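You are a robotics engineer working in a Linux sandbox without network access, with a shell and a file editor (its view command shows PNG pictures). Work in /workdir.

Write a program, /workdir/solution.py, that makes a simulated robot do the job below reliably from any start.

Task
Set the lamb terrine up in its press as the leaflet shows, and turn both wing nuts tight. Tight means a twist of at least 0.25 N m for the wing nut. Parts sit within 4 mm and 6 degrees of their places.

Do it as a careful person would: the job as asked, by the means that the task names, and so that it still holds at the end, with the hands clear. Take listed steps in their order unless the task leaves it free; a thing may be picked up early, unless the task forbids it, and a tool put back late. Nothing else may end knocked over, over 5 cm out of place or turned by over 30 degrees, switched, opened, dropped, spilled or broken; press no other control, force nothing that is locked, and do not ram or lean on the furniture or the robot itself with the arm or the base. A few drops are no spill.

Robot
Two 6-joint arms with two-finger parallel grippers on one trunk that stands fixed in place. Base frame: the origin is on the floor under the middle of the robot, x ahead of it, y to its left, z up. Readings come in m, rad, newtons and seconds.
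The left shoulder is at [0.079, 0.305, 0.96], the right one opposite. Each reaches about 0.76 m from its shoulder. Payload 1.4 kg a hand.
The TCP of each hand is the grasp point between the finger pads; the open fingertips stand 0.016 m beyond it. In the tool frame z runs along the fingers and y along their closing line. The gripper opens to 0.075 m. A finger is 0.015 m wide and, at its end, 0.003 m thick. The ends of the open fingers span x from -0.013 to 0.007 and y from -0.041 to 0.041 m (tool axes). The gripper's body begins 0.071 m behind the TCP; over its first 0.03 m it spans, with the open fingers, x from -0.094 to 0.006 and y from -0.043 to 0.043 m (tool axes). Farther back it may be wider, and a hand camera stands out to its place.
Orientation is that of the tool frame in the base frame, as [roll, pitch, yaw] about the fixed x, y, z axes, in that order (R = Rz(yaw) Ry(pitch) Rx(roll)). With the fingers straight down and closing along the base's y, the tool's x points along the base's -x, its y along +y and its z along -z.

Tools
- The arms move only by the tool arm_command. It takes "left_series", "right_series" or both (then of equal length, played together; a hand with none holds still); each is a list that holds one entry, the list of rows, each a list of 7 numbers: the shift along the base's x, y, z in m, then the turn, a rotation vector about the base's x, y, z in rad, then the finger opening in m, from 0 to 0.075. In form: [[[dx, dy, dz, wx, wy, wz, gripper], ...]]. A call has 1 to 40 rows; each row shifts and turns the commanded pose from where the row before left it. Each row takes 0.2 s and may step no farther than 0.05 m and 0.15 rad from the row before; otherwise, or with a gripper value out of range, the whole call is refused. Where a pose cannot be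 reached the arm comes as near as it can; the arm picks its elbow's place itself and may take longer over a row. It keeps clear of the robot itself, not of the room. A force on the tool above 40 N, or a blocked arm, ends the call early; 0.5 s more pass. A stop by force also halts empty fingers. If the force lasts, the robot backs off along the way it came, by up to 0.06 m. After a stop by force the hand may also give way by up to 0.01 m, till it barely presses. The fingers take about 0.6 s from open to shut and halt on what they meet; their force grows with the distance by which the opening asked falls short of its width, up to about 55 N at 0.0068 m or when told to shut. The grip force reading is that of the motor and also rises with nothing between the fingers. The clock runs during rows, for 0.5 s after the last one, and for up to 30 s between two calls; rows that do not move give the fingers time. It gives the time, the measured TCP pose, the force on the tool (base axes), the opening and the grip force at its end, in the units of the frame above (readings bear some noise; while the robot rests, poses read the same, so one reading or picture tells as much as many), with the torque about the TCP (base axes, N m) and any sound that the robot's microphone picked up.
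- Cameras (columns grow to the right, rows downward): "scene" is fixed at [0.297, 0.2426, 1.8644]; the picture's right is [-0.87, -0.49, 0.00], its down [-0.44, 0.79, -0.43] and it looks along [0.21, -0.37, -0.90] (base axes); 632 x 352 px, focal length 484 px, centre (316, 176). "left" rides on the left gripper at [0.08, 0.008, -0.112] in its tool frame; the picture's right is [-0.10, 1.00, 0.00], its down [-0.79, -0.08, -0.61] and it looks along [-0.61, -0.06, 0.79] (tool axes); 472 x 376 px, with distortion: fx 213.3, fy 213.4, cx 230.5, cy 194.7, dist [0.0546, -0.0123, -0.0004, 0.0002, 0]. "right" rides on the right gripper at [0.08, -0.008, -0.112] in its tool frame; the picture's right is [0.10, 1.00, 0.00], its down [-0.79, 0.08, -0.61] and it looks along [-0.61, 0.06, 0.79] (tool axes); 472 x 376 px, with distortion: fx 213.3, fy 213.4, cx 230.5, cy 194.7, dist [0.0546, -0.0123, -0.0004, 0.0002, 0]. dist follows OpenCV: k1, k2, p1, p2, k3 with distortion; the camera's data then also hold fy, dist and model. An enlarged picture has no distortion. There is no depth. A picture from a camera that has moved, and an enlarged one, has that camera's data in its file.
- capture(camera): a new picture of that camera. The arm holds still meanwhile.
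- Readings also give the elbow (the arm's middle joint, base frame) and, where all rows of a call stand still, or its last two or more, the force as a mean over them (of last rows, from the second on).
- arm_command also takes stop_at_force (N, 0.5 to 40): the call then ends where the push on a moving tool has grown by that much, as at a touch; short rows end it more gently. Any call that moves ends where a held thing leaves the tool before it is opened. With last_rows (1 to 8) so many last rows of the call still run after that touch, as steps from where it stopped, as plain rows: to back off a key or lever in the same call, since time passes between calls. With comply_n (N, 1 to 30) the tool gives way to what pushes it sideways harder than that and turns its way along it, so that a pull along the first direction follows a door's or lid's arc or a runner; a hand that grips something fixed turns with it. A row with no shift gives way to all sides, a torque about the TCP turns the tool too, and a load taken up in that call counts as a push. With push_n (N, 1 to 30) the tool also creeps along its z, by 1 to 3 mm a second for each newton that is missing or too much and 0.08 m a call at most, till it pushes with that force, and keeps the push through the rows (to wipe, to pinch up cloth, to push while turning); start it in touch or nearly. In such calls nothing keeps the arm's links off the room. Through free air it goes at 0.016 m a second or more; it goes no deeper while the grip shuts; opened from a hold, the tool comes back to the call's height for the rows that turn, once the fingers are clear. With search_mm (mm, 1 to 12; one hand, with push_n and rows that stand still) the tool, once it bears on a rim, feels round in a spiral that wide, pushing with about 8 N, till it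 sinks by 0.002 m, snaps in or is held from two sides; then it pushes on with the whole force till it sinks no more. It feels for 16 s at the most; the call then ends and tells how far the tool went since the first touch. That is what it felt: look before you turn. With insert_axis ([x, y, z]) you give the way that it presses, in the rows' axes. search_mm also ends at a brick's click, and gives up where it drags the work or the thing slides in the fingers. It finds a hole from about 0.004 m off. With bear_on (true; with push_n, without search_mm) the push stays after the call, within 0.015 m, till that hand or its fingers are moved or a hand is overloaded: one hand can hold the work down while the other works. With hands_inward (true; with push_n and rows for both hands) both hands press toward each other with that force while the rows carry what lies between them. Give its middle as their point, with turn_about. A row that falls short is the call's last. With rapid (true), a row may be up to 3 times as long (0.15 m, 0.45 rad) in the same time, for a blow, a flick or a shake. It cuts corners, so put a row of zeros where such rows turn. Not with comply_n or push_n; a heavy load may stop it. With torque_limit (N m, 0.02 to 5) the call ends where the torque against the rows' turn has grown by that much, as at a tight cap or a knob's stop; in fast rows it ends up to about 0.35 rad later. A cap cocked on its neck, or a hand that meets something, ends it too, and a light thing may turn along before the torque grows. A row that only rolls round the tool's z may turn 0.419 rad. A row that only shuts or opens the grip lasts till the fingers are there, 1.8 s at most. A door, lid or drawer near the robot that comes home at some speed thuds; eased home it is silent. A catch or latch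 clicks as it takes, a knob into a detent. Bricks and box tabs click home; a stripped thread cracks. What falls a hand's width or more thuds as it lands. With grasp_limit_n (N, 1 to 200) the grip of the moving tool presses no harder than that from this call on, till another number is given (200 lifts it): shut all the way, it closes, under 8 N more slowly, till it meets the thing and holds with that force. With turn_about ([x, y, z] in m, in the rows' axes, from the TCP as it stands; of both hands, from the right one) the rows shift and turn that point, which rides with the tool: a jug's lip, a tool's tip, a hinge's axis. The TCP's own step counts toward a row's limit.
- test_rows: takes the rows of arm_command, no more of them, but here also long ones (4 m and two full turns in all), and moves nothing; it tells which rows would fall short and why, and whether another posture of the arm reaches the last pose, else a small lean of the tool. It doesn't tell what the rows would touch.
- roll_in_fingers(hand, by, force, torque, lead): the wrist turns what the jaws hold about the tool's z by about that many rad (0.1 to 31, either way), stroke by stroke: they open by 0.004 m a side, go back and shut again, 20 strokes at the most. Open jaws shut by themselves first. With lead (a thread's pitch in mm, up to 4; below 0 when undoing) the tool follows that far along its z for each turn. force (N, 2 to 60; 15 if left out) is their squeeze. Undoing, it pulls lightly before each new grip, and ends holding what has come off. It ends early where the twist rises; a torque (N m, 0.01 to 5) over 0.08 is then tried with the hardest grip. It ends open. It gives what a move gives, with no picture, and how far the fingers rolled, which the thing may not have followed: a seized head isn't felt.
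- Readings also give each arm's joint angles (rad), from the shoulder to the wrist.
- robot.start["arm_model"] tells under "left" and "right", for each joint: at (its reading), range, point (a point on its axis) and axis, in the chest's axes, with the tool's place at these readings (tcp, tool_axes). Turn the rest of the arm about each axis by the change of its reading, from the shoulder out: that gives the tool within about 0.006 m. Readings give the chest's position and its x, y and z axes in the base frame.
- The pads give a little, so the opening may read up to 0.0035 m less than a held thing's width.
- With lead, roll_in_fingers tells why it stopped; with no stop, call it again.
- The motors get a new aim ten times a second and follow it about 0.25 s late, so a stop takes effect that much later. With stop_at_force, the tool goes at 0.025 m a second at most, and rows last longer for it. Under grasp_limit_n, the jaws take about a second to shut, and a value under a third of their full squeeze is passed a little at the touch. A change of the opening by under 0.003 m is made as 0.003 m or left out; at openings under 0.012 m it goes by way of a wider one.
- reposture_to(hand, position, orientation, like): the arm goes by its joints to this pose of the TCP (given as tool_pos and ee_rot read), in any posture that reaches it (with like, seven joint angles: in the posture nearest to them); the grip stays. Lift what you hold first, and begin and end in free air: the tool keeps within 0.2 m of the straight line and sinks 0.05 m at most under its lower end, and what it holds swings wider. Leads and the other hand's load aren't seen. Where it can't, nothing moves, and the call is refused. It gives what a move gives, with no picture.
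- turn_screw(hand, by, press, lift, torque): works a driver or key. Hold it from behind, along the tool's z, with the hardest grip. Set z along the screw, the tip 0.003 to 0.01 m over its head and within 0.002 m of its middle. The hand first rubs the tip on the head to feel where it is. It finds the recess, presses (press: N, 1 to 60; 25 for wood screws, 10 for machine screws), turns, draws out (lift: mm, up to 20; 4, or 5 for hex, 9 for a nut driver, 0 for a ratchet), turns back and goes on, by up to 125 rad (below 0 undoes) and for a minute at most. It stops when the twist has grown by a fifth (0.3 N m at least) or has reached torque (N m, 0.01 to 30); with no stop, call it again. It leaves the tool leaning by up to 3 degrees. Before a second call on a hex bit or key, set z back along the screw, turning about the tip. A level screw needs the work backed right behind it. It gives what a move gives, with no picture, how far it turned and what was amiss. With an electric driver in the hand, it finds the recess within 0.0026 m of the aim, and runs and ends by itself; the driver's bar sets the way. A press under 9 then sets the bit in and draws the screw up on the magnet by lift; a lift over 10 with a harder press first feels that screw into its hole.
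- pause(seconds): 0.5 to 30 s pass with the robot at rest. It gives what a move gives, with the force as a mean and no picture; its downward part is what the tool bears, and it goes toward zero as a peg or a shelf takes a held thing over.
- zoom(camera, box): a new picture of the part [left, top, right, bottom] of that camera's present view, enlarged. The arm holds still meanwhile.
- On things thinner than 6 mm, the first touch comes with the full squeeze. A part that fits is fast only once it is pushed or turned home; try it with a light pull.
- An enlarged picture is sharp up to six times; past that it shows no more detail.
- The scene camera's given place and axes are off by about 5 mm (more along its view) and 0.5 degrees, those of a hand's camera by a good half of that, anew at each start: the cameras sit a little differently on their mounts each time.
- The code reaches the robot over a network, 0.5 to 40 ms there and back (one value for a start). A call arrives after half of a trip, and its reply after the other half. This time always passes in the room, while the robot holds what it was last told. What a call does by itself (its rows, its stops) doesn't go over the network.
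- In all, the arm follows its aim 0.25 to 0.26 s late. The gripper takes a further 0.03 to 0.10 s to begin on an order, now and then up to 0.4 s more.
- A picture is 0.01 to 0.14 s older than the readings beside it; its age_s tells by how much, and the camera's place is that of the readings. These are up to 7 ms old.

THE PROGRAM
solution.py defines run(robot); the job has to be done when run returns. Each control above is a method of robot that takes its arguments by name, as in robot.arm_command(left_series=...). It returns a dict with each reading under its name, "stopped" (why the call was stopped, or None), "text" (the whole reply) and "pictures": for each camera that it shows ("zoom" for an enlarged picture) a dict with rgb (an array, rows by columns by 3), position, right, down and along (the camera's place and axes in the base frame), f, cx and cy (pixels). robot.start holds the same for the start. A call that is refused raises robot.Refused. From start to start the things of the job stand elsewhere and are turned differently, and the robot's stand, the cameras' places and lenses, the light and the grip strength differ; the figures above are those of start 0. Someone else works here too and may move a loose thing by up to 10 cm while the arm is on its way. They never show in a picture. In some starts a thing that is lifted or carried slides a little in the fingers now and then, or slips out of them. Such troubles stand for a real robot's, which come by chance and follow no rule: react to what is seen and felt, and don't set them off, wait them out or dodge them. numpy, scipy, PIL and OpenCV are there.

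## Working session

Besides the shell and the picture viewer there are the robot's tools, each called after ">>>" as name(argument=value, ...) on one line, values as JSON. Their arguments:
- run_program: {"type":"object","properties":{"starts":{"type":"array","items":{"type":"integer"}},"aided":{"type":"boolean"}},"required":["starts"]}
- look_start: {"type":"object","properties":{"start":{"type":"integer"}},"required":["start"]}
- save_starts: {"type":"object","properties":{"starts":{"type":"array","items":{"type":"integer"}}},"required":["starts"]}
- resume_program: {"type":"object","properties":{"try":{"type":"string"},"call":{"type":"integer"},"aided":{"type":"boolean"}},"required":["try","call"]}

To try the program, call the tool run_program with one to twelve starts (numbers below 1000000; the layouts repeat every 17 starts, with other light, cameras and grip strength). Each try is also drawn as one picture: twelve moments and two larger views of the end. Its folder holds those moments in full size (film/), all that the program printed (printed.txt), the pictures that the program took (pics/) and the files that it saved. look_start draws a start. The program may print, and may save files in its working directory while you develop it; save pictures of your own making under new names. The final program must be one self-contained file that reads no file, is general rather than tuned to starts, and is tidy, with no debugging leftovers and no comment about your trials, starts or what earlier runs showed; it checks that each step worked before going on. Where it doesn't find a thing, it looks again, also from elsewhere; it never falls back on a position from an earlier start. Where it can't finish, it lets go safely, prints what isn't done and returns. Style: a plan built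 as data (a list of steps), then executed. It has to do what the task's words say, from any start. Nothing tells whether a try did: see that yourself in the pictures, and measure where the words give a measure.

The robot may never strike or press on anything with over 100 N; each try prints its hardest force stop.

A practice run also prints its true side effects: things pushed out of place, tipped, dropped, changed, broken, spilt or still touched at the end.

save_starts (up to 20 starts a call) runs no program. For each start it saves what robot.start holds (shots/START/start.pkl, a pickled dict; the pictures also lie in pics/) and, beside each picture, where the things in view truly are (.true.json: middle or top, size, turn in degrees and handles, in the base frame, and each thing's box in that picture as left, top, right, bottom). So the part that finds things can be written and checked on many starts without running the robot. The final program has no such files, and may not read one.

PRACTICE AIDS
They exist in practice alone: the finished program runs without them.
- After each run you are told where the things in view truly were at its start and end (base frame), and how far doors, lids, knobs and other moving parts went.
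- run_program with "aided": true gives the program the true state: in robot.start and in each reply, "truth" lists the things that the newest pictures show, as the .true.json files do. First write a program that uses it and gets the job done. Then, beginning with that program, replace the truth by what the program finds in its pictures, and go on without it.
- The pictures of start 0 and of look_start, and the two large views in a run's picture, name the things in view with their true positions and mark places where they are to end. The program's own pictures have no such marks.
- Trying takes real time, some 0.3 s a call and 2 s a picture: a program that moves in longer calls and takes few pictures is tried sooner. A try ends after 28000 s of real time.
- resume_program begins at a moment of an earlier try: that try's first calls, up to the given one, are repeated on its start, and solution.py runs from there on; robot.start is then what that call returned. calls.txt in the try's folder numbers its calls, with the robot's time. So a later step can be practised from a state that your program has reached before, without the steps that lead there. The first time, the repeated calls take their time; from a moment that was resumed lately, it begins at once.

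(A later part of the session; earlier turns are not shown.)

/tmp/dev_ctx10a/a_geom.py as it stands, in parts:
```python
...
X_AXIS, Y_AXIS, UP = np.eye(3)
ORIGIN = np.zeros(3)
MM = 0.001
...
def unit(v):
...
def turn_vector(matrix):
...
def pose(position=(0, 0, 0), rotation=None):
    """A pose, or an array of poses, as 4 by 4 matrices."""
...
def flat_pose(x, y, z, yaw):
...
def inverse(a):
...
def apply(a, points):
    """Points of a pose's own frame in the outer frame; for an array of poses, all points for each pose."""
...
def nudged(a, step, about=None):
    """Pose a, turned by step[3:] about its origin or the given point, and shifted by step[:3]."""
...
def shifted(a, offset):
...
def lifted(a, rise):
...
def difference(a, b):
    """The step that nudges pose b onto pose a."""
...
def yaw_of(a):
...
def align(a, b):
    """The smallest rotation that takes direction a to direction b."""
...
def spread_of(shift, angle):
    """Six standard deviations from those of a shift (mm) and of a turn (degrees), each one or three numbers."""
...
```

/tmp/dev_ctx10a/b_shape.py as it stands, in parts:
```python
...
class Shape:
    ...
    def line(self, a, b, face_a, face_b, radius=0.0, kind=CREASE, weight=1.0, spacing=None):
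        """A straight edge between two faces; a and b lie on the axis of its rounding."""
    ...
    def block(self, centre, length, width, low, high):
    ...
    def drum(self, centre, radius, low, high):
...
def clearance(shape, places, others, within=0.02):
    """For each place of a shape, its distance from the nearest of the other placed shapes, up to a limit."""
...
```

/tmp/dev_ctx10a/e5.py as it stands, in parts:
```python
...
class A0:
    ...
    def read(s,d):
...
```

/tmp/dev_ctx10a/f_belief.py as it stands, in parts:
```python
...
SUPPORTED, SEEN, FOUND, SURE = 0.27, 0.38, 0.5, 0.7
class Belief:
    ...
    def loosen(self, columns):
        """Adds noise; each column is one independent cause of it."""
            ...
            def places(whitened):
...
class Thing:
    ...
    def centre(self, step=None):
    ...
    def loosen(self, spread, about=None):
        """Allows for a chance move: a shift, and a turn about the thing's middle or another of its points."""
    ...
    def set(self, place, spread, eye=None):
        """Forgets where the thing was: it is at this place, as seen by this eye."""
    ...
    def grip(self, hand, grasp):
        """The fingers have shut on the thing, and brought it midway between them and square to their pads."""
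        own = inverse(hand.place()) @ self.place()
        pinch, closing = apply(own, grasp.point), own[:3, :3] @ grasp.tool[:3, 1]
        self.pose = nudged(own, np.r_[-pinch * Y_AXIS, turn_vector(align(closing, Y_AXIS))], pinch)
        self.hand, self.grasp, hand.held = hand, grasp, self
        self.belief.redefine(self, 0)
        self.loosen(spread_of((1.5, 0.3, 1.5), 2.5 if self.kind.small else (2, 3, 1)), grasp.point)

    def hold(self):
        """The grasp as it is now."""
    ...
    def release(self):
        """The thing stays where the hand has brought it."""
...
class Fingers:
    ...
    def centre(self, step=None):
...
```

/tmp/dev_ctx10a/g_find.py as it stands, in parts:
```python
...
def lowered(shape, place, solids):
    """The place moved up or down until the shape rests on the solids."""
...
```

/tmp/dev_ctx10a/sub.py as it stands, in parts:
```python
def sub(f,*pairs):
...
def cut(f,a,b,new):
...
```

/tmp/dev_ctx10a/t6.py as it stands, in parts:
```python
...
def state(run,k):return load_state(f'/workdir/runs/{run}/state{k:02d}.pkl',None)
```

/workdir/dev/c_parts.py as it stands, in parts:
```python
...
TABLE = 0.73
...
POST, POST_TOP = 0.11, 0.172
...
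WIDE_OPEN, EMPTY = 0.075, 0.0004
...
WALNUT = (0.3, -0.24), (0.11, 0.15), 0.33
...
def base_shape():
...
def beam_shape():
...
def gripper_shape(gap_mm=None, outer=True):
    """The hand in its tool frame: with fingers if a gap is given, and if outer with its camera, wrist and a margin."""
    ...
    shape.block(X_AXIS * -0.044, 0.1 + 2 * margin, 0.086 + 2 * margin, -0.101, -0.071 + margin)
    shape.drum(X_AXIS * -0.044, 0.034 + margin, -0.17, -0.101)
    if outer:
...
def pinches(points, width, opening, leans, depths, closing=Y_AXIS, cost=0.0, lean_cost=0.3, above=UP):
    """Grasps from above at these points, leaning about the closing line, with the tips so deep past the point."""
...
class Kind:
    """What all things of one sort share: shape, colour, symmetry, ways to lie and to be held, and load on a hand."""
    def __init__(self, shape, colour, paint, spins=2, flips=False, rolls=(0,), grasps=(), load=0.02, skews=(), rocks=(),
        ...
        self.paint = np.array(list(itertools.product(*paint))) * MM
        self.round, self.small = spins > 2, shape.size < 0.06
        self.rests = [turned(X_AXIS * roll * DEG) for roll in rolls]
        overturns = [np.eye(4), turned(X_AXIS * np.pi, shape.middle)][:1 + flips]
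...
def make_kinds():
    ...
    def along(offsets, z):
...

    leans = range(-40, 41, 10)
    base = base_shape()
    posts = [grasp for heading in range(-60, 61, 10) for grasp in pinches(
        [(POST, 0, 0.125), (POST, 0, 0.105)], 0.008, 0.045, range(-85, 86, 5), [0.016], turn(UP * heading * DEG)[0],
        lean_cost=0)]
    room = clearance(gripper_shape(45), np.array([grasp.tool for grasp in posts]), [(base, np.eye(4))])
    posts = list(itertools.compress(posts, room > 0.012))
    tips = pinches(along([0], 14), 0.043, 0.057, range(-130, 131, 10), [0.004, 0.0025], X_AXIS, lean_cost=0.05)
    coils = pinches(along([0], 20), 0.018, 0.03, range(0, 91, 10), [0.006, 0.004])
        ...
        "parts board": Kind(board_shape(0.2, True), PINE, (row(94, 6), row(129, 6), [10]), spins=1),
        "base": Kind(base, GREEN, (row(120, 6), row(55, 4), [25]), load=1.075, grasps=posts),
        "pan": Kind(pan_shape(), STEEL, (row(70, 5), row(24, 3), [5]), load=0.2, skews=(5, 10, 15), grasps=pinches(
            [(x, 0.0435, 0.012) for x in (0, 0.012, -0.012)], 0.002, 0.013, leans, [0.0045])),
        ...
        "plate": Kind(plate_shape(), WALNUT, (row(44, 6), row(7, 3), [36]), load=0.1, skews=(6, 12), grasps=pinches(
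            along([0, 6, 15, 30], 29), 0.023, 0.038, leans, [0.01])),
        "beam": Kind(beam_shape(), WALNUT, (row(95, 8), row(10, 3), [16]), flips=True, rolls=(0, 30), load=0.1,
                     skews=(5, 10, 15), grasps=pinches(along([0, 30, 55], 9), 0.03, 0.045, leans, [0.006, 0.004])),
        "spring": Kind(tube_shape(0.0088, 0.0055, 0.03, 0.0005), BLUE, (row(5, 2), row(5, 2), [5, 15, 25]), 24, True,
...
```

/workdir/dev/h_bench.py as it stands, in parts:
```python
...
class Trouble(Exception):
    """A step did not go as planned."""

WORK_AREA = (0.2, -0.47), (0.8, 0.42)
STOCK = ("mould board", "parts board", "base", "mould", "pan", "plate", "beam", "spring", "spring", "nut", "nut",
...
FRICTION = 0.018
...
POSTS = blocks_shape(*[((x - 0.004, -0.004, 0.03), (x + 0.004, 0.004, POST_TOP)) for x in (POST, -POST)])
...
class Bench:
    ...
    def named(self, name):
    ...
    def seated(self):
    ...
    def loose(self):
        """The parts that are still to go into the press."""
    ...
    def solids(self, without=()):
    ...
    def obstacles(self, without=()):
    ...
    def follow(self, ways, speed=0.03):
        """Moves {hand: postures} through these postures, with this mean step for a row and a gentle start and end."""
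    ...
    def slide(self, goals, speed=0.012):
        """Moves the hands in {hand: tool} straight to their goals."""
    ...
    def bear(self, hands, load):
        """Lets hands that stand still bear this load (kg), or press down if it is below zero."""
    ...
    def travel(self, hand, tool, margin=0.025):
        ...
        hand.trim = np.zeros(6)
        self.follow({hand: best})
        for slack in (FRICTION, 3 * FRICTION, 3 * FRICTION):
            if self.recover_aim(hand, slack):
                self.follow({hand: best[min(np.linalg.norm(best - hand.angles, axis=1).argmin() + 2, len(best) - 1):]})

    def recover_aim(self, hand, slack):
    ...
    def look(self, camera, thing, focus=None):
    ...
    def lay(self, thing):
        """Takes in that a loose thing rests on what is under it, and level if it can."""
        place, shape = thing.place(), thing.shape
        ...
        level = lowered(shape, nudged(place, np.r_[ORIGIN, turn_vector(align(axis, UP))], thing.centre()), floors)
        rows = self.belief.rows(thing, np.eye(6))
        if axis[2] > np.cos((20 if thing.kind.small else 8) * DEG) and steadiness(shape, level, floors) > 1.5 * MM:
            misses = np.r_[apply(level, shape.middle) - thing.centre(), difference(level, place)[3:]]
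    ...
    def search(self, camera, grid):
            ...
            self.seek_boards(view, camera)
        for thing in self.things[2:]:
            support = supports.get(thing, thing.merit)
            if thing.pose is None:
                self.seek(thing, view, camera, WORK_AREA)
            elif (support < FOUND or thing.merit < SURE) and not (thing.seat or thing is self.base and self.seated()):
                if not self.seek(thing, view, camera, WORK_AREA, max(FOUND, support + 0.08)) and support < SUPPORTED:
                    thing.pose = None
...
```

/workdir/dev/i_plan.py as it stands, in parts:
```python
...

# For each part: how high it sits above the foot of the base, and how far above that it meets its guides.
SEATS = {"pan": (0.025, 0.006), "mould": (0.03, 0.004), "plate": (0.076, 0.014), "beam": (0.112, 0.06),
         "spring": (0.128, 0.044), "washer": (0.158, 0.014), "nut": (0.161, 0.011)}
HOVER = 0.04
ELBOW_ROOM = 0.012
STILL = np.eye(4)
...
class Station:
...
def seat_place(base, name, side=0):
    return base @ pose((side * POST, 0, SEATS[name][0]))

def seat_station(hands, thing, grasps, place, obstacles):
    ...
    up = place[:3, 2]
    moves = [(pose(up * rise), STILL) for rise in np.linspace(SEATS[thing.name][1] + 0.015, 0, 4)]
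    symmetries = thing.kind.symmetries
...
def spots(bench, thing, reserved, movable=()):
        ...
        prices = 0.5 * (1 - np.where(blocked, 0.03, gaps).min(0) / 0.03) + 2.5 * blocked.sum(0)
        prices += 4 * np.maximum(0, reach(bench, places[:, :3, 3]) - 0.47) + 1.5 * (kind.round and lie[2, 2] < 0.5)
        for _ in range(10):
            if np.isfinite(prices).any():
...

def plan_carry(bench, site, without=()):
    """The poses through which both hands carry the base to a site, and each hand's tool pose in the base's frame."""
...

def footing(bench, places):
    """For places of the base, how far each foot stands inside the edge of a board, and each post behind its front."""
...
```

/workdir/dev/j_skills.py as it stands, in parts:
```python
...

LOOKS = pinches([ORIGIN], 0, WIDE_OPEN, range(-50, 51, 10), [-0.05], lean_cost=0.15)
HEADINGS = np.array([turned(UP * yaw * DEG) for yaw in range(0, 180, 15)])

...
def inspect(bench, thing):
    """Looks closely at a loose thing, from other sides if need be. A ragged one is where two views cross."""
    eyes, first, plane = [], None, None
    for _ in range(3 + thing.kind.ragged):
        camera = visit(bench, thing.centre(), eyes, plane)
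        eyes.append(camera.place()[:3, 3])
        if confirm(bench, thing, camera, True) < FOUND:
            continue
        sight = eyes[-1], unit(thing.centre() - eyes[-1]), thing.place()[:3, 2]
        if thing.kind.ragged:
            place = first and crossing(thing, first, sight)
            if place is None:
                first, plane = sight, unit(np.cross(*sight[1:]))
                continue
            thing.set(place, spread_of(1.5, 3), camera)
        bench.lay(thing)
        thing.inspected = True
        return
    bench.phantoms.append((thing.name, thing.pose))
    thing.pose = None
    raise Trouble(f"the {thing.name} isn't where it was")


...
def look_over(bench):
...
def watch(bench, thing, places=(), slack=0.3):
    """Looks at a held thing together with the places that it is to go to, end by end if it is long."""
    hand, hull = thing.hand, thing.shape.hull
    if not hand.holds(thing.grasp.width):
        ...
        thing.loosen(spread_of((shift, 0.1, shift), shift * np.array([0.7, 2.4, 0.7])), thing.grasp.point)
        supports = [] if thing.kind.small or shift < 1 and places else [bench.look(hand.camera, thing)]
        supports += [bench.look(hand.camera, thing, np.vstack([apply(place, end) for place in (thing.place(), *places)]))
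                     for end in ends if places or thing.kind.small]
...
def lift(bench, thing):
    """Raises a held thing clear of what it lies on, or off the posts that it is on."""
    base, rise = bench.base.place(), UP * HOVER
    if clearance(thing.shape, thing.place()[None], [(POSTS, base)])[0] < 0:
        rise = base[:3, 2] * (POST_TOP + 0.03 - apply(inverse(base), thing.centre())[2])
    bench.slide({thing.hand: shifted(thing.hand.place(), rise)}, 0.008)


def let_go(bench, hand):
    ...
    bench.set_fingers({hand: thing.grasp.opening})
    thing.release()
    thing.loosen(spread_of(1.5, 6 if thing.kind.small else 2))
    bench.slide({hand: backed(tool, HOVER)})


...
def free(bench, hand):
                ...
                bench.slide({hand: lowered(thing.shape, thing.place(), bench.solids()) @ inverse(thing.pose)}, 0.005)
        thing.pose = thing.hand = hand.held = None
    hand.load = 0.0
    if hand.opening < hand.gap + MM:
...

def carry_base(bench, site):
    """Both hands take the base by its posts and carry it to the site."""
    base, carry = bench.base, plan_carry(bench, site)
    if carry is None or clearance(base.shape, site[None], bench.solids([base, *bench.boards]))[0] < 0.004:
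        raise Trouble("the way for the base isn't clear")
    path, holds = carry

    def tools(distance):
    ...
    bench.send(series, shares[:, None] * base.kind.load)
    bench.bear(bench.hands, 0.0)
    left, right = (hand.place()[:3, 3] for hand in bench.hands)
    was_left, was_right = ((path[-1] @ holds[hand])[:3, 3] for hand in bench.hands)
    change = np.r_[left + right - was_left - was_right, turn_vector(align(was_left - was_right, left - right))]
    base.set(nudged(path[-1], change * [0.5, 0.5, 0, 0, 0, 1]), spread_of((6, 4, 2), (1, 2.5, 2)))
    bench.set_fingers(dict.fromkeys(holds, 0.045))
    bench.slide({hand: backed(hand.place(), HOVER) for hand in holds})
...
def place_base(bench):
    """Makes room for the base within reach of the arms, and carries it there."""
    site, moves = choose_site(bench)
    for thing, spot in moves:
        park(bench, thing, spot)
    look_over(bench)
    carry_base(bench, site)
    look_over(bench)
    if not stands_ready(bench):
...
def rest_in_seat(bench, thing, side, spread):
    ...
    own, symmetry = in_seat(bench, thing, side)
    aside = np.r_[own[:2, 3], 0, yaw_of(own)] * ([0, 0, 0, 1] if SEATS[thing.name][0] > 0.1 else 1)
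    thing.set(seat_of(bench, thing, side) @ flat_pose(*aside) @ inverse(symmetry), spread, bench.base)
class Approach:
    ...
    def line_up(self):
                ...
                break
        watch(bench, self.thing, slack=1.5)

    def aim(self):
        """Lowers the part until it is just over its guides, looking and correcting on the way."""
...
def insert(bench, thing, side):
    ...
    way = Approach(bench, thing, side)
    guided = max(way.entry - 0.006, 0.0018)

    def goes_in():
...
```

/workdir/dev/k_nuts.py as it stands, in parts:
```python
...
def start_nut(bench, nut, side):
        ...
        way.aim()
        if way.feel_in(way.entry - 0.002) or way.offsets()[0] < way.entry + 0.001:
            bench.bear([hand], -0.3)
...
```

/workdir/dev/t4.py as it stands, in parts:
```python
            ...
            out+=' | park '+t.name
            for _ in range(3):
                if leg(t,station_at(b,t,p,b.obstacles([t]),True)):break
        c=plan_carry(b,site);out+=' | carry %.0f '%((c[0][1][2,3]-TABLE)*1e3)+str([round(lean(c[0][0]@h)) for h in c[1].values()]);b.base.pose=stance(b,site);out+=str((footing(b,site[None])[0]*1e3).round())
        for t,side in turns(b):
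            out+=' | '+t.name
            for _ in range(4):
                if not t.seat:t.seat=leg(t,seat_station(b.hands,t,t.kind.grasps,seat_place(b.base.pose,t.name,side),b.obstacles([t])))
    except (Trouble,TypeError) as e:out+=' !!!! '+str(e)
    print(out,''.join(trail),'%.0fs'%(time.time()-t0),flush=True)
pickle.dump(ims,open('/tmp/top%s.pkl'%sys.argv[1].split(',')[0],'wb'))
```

```bash
cd /workdir/dev; export OMP_NUM_THREADS=1 OPENBLAS_NUM_THREADS=1; cat > /tmp/e.py <<'E'
exec(open('/workdir/dev/sub.py').read())
sub('c_parts.py','''    shape.drum(X_AXIS * -0.044, 0.034''','''    shape.block(X_AXIS * -0.007, 0.026, 0.086, -0.071, -0.0625)
    shape.drum(X_AXIS * -0.044, 0.034''',
'''    leans = range(-40, 41, 10)
    base = base_shape()
''','''    def clear_of(shape, grasps, gripper, room):
        gaps = clearance(gripper, np.array([grasp.tool for grasp in grasps]), [(shape, np.eye(4))])
        return list(itertools.compress(grasps, gaps > room))

    leans = range(-50, 51, 10)
    base, beam = base_shape(), beam_shape()
''',
'''    room = clearance(gripper_shape(45), np.array([grasp.tool for grasp in posts]), [(base, np.eye(4))])
    posts = list(itertools.compress(posts, room > 0.012))
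''','''    bars = pinches(along([0, 30, 55], 9), 0.03, 0.045, leans, [0.006, 0.004])
''',
'load=1.075, grasps=posts),','''load=1.075,
                     grasps=clear_of(base, posts, gripper_shape(45), 0.012)),''',
'''along([0, 6, 15, 30], 29), 0.023, 0.038, leans, [0.01])),''','''along([0, 6, 15, 30, 42], 29), 0.023, 0.038, [-55, *leans, 55], [0.01])),''',
'''Kind(beam_shape(), WALNUT''','''Kind(beam, WALNUT''',
'''grasps=pinches(along([0, 30, 55], 9), 0.03, 0.045, leans, [0.006, 0.004])),''','''grasps=clear_of(beam, bars, gripper_shape(), 0.006)),''',
'''        self.round, self.small = spins > 2, shape.size < 0.06
''','''        self.round, self.small, self.long = spins > 2, shape.size < 0.06, shape.size > 0.22
''')
sub('f_belief.py','''        """The fingers have shut on the thing, and brought it midway between them and square to their pads."""
''','''        """The fingers have shut on the thing and brought it midway between them; square too, unless they stand wide."""
''','''        self.pose = nudged(own, np.r_[-pinch * Y_AXIS, turn_vector(align(closing, Y_AXIS))], pinch)
''','''        askew = not self.kind.small and hand.gap > grasp.width + MM
        self.pose = nudged(own, np.r_[-pinch * Y_AXIS, turn_vector(align(closing, Y_AXIS)) * (0.2 if askew else 1)], pinch)
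''','''2.5 if self.kind.small else (2, 3, 1)), grasp.point)''','''2.5 if self.kind.small else 3.5 if askew else (2, 3, 1)), grasp.point)''')
sub('h_bench.py','''        self.follow({hand: best})
        for slack in (FRICTION, 3 * FRICTION, 3 * FRICTION):
            if self.recover_aim(hand, slack):
                self.follow({hand: best[min(np.linalg.norm(best - hand.angles, axis=1).argmin() + 2, len(best) - 1):]})
''','''        for slack in (1, 3, 3, 4, 4):
            self.follow({hand: best})
            if not self.recover_aim(hand, slack * FRICTION):
                return
            best = best[min(np.linalg.norm(best - hand.angles, axis=1).argmin() + 2, len(best) - 1):]
        raise Trouble("the arm doesn't get to where it is sent")
''',
'''        rows = self.belief.rows(thing, np.eye(6))
        if axis[2]''','''        if apply(lowered(shape, place, floors), shape.middle)[2] < thing.centre()[2] - 0.02:
            return
        rows = self.belief.rows(thing, np.eye(6))
        if axis[2]''',
'''"""Takes in that a loose thing rests on what is under it, and level if it can."""''','''"""Takes in that a loose thing rests on what is under it, and level if it can, unless it hangs well above that."""''',
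'''        for thing in self.things[2:]:
            support = supports.get(thing, thing.merit)
            if thing.pose is None:
                self.seek(thing, view, camera, WORK_AREA)
''','''        # The table ends a little in front of the boards.
        fronts = [board.centre()[0] - 0.155 for board in self.boards if board.pose is not None]
        area = (min(fronts, default=WORK_AREA[0][0]), WORK_AREA[0][1]), WORK_AREA[1]
        for thing in self.things[2:]:
            support = supports.get(thing, thing.merit)
            if thing.pose is None:
                self.seek(thing, view, camera, area)
''','''self.seek(thing, view, camera, WORK_AREA, max(FOUND, support + 0.08))''','''self.seek(thing, view, camera, area, max(FOUND, support + 0.08))''',
'WORK_AREA = (0.2, -0.47), (0.8, 0.42)','WORK_AREA = (0.2, -0.47), (0.82, 0.42)')
sub('i_plan.py','''        prices += 4 * np.maximum(0, reach(bench, places[:, :3, 3]) - 0.47) + 1.5 * (kind.round and lie[2, 2] < 0.5)
''','''        prices += np.interp(reach(bench, places[:, :3, 3]), (0.47, 0.56, 0.76), (0, 0.4, 4)) + 1.5 * (kind.round and lie[2, 2] < 0.5)
''')
cut('i_plan.py','def plan_carry','def footing','''def post_holds(bench, path, hands, without=()):
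    """Each hand's tool pose in the base's frame, for taking its post along a path of the base; None if one can't."""
    base, start = bench.base, path[0]
    moves = [(place @ inverse(start), inner) for place in path[[0, -1]] for inner in (STILL, pose(-UP * HOVER))]
    moves += [(place @ inverse(start), STILL) for place in path[1:-1]]
    holds = {}
    for hand in hands:
        symmetry = base.kind.symmetries[[int(hand.side * start[1, 0] < 0)]]
        station = Station([hand], base.kind, base.kind.grasps, start, moves, bench.obstacles([base, *without]),
                          symmetries=symmetry)
        best = station.best()
        if best is None:
            return None
        holds[hand] = inverse(start) @ station.choice(*best)[0]
    return holds


def plan_carry(bench, site, without=()):
    """The poses through which both hands carry the base to a site, and their holds; None if they can't."""
    base, start = bench.base, bench.base.place()
    site = min(site @ base.kind.symmetries, key=lambda place: np.linalg.norm(difference(place, start)))
    for lift in np.arange(0.05, 0.125, 0.005):
        top_a, top_b = (flat_pose(*place[:2, 3], TABLE + lift, yaw_of(place)) for place in (start, site))
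        across = line(top_a, top_b, 0.03)
        if clearance(base.shape, lifted(across, -0.024), bench.obstacles([base, *without])).min() > 0.008:
            path = np.array([start, top_a, *across, site])
            holds = post_holds(bench, path, bench.hands, without)
            return holds and (path, holds)
    return None


def plan_shove(bench):
    """The poses through which the nearer hand alone slides the base lengthwise toward the robot's middle, and its hold."""
    base, start = bench.base, bench.base.place()
    hand = bench.hands[int(start[1, 3] < 0)]
    way = start[:3, 0] * -np.sign(start[1, 0] * start[1, 3])
    for length in min(abs(start[1, 3]) + 0.02, 0.12) * np.array([1, 0.75, 0.5]):
        site = shifted(start, way * length)
        path = np.array([start, lifted(start, 0.012), lifted(site, 0.012), site])
        holds = post_holds(bench, path, [hand])
        if holds and clearance(base.shape, line(start, site, 0.01), bench.solids([base])).min() > 0.003:
            return path, holds
    return None


''')
sub('i_plan.py','''# For each part: how high it sits above the foot of the base, and how far above that it meets its guides.
SEATS = {"pan": (0.025, 0.006), "mould": (0.03, 0.004), "plate": (0.076, 0.014), "beam": (0.112, 0.06),
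         "spring": (0.128, 0.044), "washer": (0.158, 0.014), "nut": (0.161, 0.011)}
''','''# For each part: how high it sits above the foot of the base, and how far above that it meets its guides and is in them.
Seat = collections.namedtuple("Seat", "height entry guided")
SEATS = {"pan": Seat(0.025, 0.006, 0.0018), "mould": Seat(0.03, 0.004, 0.0018), "plate": Seat(0.076, 0.014, 0.008),
         "beam": Seat(0.112, 0.06, 0.044), "spring": Seat(0.128, 0.044, 0.038), "washer": Seat(0.158, 0.014, 0.008),
         "nut": Seat(0.161, 0.011, 0.009)}
''','SEATS[name][0]','SEATS[name].height','SEATS[thing.name][1]','SEATS[thing.name].entry')
sub('k_nuts.py','way.feel_in(way.entry - 0.002)','way.feel_in(SEATS["nut"].guided)')
sub('j_skills.py','SEATS[thing.name][0]','SEATS[thing.name].height','SEATS[thing.name][1]','SEATS[thing.name].entry',
'''    guided = max(way.entry - 0.006, 0.0018)
''','''    guided = SEATS[thing.name].guided
''',
'''range(-50, 51, 10), [-0.05], lean_cost=0.15)''','''range(-50, 51, 10), [-0.05], lean_cost=0.15)
LOOKS += pinches([ORIGIN], 0, WIDE_OPEN, range(-60, 61, 20), [-0.14], cost=3.0)''',
'''    eyes, first, plane = [], None, None
''','''    eyes, first, plane, best = [], None, None, (FOUND, None)
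''',
'''        if confirm(bench, thing, camera, True) < FOUND:
            continue
        sight = eyes[-1], unit(thing.centre() - eyes[-1]), thing.place()[:3, 2]
        if thing.kind.ragged:
            place = first and crossing(thing, first, sight)
            if place is None:
                first, plane = sight, unit(np.cross(*sight[1:]))
                continue
            thing.set(place, spread_of(1.5, 3), camera)
        bench.lay(thing)
        thing.inspected = True
        return
    bench.phantoms.append((thing.name, thing.pose))
    thing.pose = None
    raise Trouble(f"the {thing.name} isn't where it was")
''','''        support = confirm(bench, thing, camera, True)
        if support < FOUND:
            continue
        sight = eyes[-1], unit(thing.centre() - eyes[-1]), thing.place()[:3, 2]
        crossed = crossing(thing, first, sight) if first else None
        if support >= best[0] or crossed is not None:
            best = support, thing.place() if crossed is None else crossed
        if crossed is not None or not thing.kind.ragged:
            break
        first, plane = sight, unit(np.cross(*sight[1:]))
    if best[1] is None:
        bench.phantoms.append((thing.name, thing.pose))
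        thing.pose = None
        raise Trouble(f"the {thing.name} isn't where it was")
    if thing.kind.ragged:
        thing.set(best[1], spread_of(1.5, 3), camera)
    bench.lay(thing)
    thing.inspected = True
''',
'''        supports = [] if thing.kind.small or shift < 1 and places else [bench.look(hand.camera, thing)]
''','''        if thing.kind.long:
            bench.look(bench.scene, thing)
        supports = [] if thing.kind.small or shift < 1 and places else [bench.look(hand.camera, thing)]
''',
'''    """Looks at a held thing together with the places that it is to go to, end by end if it is long."""
''','''    """Looks at a held thing together with the places that it is to go to, end by end unless it is small.

    The ends of a long thing are out of the hand camera's sight, but the scene camera sees them."""
''',
'''    base, rise = bench.base.place(), UP * HOVER
    if clearance(thing.shape, thing.place()[None], [(POSTS, base)])[0] < 0:
        rise = base[:3, 2] * (POST_TOP + 0.03 - apply(inverse(base), thing.centre())[2])
    bench.slide({thing.hand: shifted(thing.hand.place(), rise)}, 0.008)
''','''    hand, base, place = thing.hand, bench.base.place(), thing.place()
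    change = np.r_[UP * HOVER, ORIGIN]
    if clearance(thing.shape, place[None], [(POSTS, base)])[0] < 0:
        up = base[:3, 2]
        change = np.r_[up * (POST_TOP + 0.03 - apply(inverse(base), thing.centre())[2]),
                       turn_vector(align(place[:3, 2] * np.sign(place[2, 2]), up)) * (abs(place[2, 2]) > 0.9)]
    hand.trim = np.zeros(6)
    bench.slide({hand: nudged(hand.place(), change, thing.centre())}, 0.008)
''','''or off the posts that it is on."""''','''or squarely off the posts that it is on."""''',
'''        thing.pose = thing.hand = hand.held = None
''','''        thing.release()
        thing.loosen(spread_of(3, 4))
        thing.merit, thing.inspected, thing.pose = 0.0, False, thing.pose if hand.gap > EMPTY else None
''',
'''                break
        watch(bench, self.thing, slack=1.5)
''','''                break
        else:
            if not bench.seated() and confirm(bench, bench.base, hand.camera) < SEEN:
                raise Trouble("the base isn't where it was")
        watch(bench, self.thing, slack=1.5)
''',
'''def carry_base(bench, site):
    """Both hands take the base by its posts and carry it to the site."""
    base, carry = bench.base, plan_carry(bench, site)
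    if carry is None or clearance(base.shape, site[None], bench.solids([base, *bench.boards]))[0] < 0.004:
        raise Trouble("the way for the base isn't clear")
    path, holds = carry
''','''def carry_base(bench, carry):
    """The hands take the base by its posts and bring it along a planned path."""
    base = bench.base
    if carry is None or clearance(base.shape, carry[0][-1:], bench.solids([base, *bench.boards]))[0] < 0.003:
        raise Trouble("the way for the base isn't clear")
    path, holds = carry
''',
'''    bench.bear(bench.hands, 0.0)
    left, right = (hand.place()[:3, 3] for hand in bench.hands)
    was_left, was_right = ((path[-1] @ holds[hand])[:3, 3] for hand in bench.hands)
    change = np.r_[left + right - was_left - was_right, turn_vector(align(was_left - was_right, left - right))]
    base.set(nudged(path[-1], change * [0.5, 0.5, 0, 0, 0, 1]), spread_of((6, 4, 2), (1, 2.5, 2)))
''','''    bench.bear(list(holds), 0.0)
    reached, meant = np.array([[hand.place()[:3, 3] for hand in holds], [(path[-1] @ hold)[:3, 3] for hold in holds.values()]])
    swerve = turn_vector(align(meant[0] - meant[1], reached[0] - reached[1])) if len(holds) > 1 else ORIGIN
    base.set(nudged(path[-1], np.r_[np.mean(reached - meant, 0), swerve] * [1, 1, 0, 0, 0, 1]), spread_of((6, 4, 2), (1, 2.5, 2)))
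''',
'''    site, moves = choose_site(bench)
    for thing, spot in moves:
        park(bench, thing, spot)
    look_over(bench)
    carry_base(bench, site)
''','''    for _ in range(3):
        start = bench.base.place()
        if not post_holds(bench, np.array([start, lifted(start, 0.1), start]), bench.hands, bench.loose()):
            carry_base(bench, plan_shove(bench))
    site, moves = choose_site(bench)
    for thing, spot in moves:
        park(bench, thing, spot)
    look_over(bench)
    carry_base(bench, plan_carry(bench, site))
''')
E
python /tmp/e.py; grep -n "def nudged" -A8 a_geom.py; cat > t8.py <<'E'
exec(open('/workdir/dev/t6.py').read())
b=state('025_start0',1)[0];start=b.base.place()
print({k:(len(v.grasps),round(v.shape.size,3)) for k,v in make_kinds().items()})
print(post_holds(b,np.array([start,lifted(start,.1),start]),b.hands,b.loose()));p,h=plan_shove(b);print(p[:,:3,3],[k.name for k in h]);P,S=swing(p);print(np.c_[P[:,:3,3],S][::2].T)
b.base.pose=shifted(p[-1],[0,-.025,0]);t0=time.time();s,m=choose_site(b);print(s[:3,3],[(t.name,q[:3,3]) for t,q in m],time.time()-t0)
b=state('025_start6',4)[0];pl=b.named('plate')[0];print(pl.centre(),reach(b,pl.centre()))
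h,g,T,st=route(b,pl,seat_station(b.hands,pl,pl.kind.grasps,seat_of(b,pl,0),b.obstacles([pl])));print(h.name,T[:3,3],np.degrees(np.arccos(-T[2,2])),st.place[:3,3])
E
python t8.py
```

```text
62:def nudged(a, step, about=None):
63-    """Pose a, turned by step[3:] about its origin or the given point, and shifted by step[:3]."""
64-    rotation, about = turn(step[3:]), a[:3, 3] if about is None else about
65-    return pose(about + rotation @ (a[:3, 3] - about) + step[:3], rotation @ a[:3, :3])
66-
67-
68-def turned(vector, about=ORIGIN):
69-    return nudged(np.eye(4), np.r_[ORIGIN, vector], np.asarray(about, float))
70-
{'mould board': (0, np.float64(0.348)), 'parts board': (0, np.float64(0.337)), 'base': (1381, np.float64(0.336)), 'pan': (66, np.float64(0.197)), 'mould': (88, np.float64(0.172)), 'plate': (130, np.float64(0.155)), 'beam': (110, np.float64(0.252)), 'spring': (44, np.float64(0.039)), 'washer': (36, np.float64(0.033)), 'nut': (164, np.float64(0.05))}
None
[[ 0.753 -0.084  0.73 ]
 [ 0.753 -0.084  0.742]
 [ 0.766  0.019  0.742]
 [ 0.766  0.019  0.73 ]] ['right']
[[ 0.753  0.753  0.753  0.753  0.753  0.756  0.763  0.766  0.766  0.766  0.766  0.766  0.766  0.766  0.766  0.766]
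 [-0.084 -0.084 -0.084 -0.084 -0.084 -0.057 -0.008  0.019  0.019  0.019  0.019  0.019  0.019  0.019  0.019  0.019]
 [ 0.732  0.736  0.74   0.741  0.742  0.742  0.742  0.742  0.746  0.75   0.741  0.733  0.724  0.716  0.721  0.726]
 [ 0.2    0.6    1.     1.     1.     1.     1.     1.     1.     1.     1.     1.     1.     1.     0.5    0.   ]]
[ 0.452 -0.049  0.74 ] [('mould', array([ 0.447, -0.275,  0.74 ])), ('plate', array([0.447, 0.138, 0.74 ])), ('nut', array([ 0.522, -0.284,  0.747]))] 8.096910953521729
[ 0.784 -0.287  0.748] 0.724097840109531Traceback (most recent call last):
  File "/workdir/dev/t8.py", line 7, in <module>
    h,g,T,st=route(b,pl,seat_station(b.hands,pl,pl.kind.grasps,seat_of(b,pl,0),b.obstacles([pl])));print(h.name,T[:3,3],np.degrees(np.arccos(-T[2,2])),st.place[:3,3])
             ~~~~~^^^^^^^^^^^^^^^^^^^^^^^^^^^^^^^^^^^^^^^^^^^^^^^^^^^^^^^^^^^^^^^^^^^^^^^^^^^^^^^^
  File "/workdir/dev/i_plan.py", line 193, in route
    raise Trouble(f"there is no way to bring the {thing.name} to its place")
Trouble: there is no way to bring the plate to its place
```

```bash
cd /workdir/dev; ls -la; wc -l [a-m]_*.py
```

```text
total 420
drwxr-xr-x 2 agent agent  4096 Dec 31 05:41 .
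drwxr-xr-x 8 agent agent  4096 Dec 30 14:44 ..
-rw-r--r-- 1 agent agent  3346 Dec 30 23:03 a_geom.py
-rw-r--r-- 1 agent agent  8811 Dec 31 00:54 b_shape.py
-rw-r--r-- 1 agent agent   303 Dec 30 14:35 build.py
-rw-r--r-- 1 agent agent 12942 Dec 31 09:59 c_parts.py
-rw-r--r-- 1 agent agent  2908 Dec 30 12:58 cal1.py
-rw-r--r-- 1 agent agent  2812 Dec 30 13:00 cal2.py
-rw-r--r-- 1 agent agent   893 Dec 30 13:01 cal3.py
-rw-r--r-- 1 agent agent  2075 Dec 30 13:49 cal4.py
-rw-r--r-- 1 agent agent   822 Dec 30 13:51 cal5.py
-rw-r--r-- 1 agent agent  1687 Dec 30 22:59 cal6.py
-rw-r--r-- 1 agent agent  1666 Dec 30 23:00 cal7.py
-rw-r--r-- 1 agent agent 13544 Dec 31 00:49 d_view.py
-rw-r--r-- 1 agent agent  7652 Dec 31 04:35 dbg.py
-rw-r--r-- 1 agent agent  2246 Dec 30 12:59 dims.py
-rw-r--r-- 1 agent agent  1104 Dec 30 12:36 e1.py
-rw-r--r-- 1 agent agent  1313 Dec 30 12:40 e2.py
-rw-r--r-- 1 agent agent  1837 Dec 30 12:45 e3.py
-rw-r--r-- 1 agent agent  1833 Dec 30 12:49 e4.py
-rw-r--r-- 1 agent agent  2174 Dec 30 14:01 e5.py
-rw-r--r-- 1 agent agent  1836 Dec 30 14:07 e6.py
-rw-r--r-- 1 agent agent 12005 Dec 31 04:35 e_arm.py
-rw-r--r-- 1 agent agent 10116 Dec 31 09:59 f_belief.py
-rw-r--r-- 1 agent agent  5579 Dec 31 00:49 g_find.py
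-rw-r--r-- 1 agent agent 19205 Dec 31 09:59 h_bench.py
-rw-r--r-- 1 agent agent 21022 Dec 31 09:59 i_plan.py
-rw-r--r-- 1 agent agent 26415 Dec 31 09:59 j_skills.py
-rw-r--r-- 1 agent agent  5971 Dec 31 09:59 k_nuts.py
-rw-r--r-- 1 agent agent  1385 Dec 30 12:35 kin.py
-rw-r--r-- 1 agent agent  2106 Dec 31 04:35 l_main.py
-rwxr-xr-x 1 agent agent   289 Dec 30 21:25 lg.sh
-rw-r--r-- 1 agent agent  1035 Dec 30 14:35 lib.py
-rw-r--r-- 1 agent agent  1488 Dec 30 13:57 m1.py
-rw-r--r-- 1 agent agent   730 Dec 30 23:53 m10.py
-rw-r--r-- 1 agent agent  1361 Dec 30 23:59 m11.py
-rw-r--r-- 1 agent agent   904 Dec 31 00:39 m12.py
-rw-r--r-- 1 agent agent   913 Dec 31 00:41 m13.py
-rw-r--r-- 1 agent agent   445 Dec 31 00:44 m14.py
-rw-r--r-- 1 agent agent   529 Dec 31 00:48 m15.py
-rw-r--r-- 1 agent agent  1627 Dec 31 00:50 m16.py
-rw-r--r-- 1 agent agent  1562 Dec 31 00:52 m17.py
-rw-r--r-- 1 agent agent  3358 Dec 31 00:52 m18.py
-rw-r--r-- 1 agent agent  1513 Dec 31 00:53 m19.py
-rw-r--r-- 1 agent agent  1654 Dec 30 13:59 m2.py
-rw-r--r-- 1 agent agent   718 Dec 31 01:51 m20.py
-rw-r--r-- 1 agent agent   813 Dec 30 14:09 m3.py
-rw-r--r-- 1 agent agent  2182 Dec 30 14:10 m4.py
-rw-r--r-- 1 agent agent  1313 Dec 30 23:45 m5.py
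-rw-r--r-- 1 agent agent  1636 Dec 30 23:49 m6.py
-rw-r--r-- 1 agent agent  2641 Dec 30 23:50 m7.py
-rw-r--r-- 1 agent agent  2277 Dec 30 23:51 m8.py
-rw-r--r-- 1 agent agent  1349 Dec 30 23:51 m9.py
-rw-r--r-- 1 agent agent   649 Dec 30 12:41 mont.py
-rw-r--r-- 1 agent agent  1499 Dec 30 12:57 ov0.py
-rw-r--r-- 1 agent agent   807 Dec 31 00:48 plot.py
-rw-r--r-- 1 agent agent   325 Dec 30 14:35 r1.py
-rw-r--r-- 1 agent agent  1689 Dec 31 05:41 r2.py
-rw-r--r-- 1 agent agent  1672 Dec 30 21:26 r3.py
-rw-r--r-- 1 agent agent   764 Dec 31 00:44 r4.py
-rw-r--r-- 1 agent agent   937 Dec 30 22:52 r5.py
-rw-r--r-- 1 agent agent  2628 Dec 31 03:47 r6.py
-rw-r--r-- 1 agent agent  1125 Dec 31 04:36 r7.py
-rw-r--r-- 1 agent agent   335 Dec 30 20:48 sub.py
-rw-r--r-- 1 agent agent  1153 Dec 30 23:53 t1.py
-rw-r--r-- 1 agent agent  1020 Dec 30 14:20 t2.py
-rw-r--r-- 1 agent agent   870 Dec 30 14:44 t3.py
-rw-r--r-- 1 agent agent  2972 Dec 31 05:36 t4.py
-rw-r--r-- 1 agent agent   284 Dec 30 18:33 t5.py
-rw-r--r-- 1 agent agent   334 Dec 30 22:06 t6.py
-rw-r--r-- 1 agent agent   675 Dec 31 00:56 t7.py
-rw-r--r-- 1 agent agent   738 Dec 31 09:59 t8.py
-rw-r--r-- 1 agent agent   936 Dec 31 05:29 t9.py
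-rw-r--r-- 1 agent agent  1262 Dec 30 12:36 x0.py
-rw-r--r-- 1 agent agent  1812 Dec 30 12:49 x1.py
   119 a_geom.py
   161 b_shape.py
   258 c_parts.py
   245 d_view.py
   232 e_arm.py
   212 f_belief.py
   102 g_find.py
   341 h_bench.py
   367 i_plan.py
   552 j_skills.py
   137 k_nuts.py
    51 l_main.py
  2777 total
```

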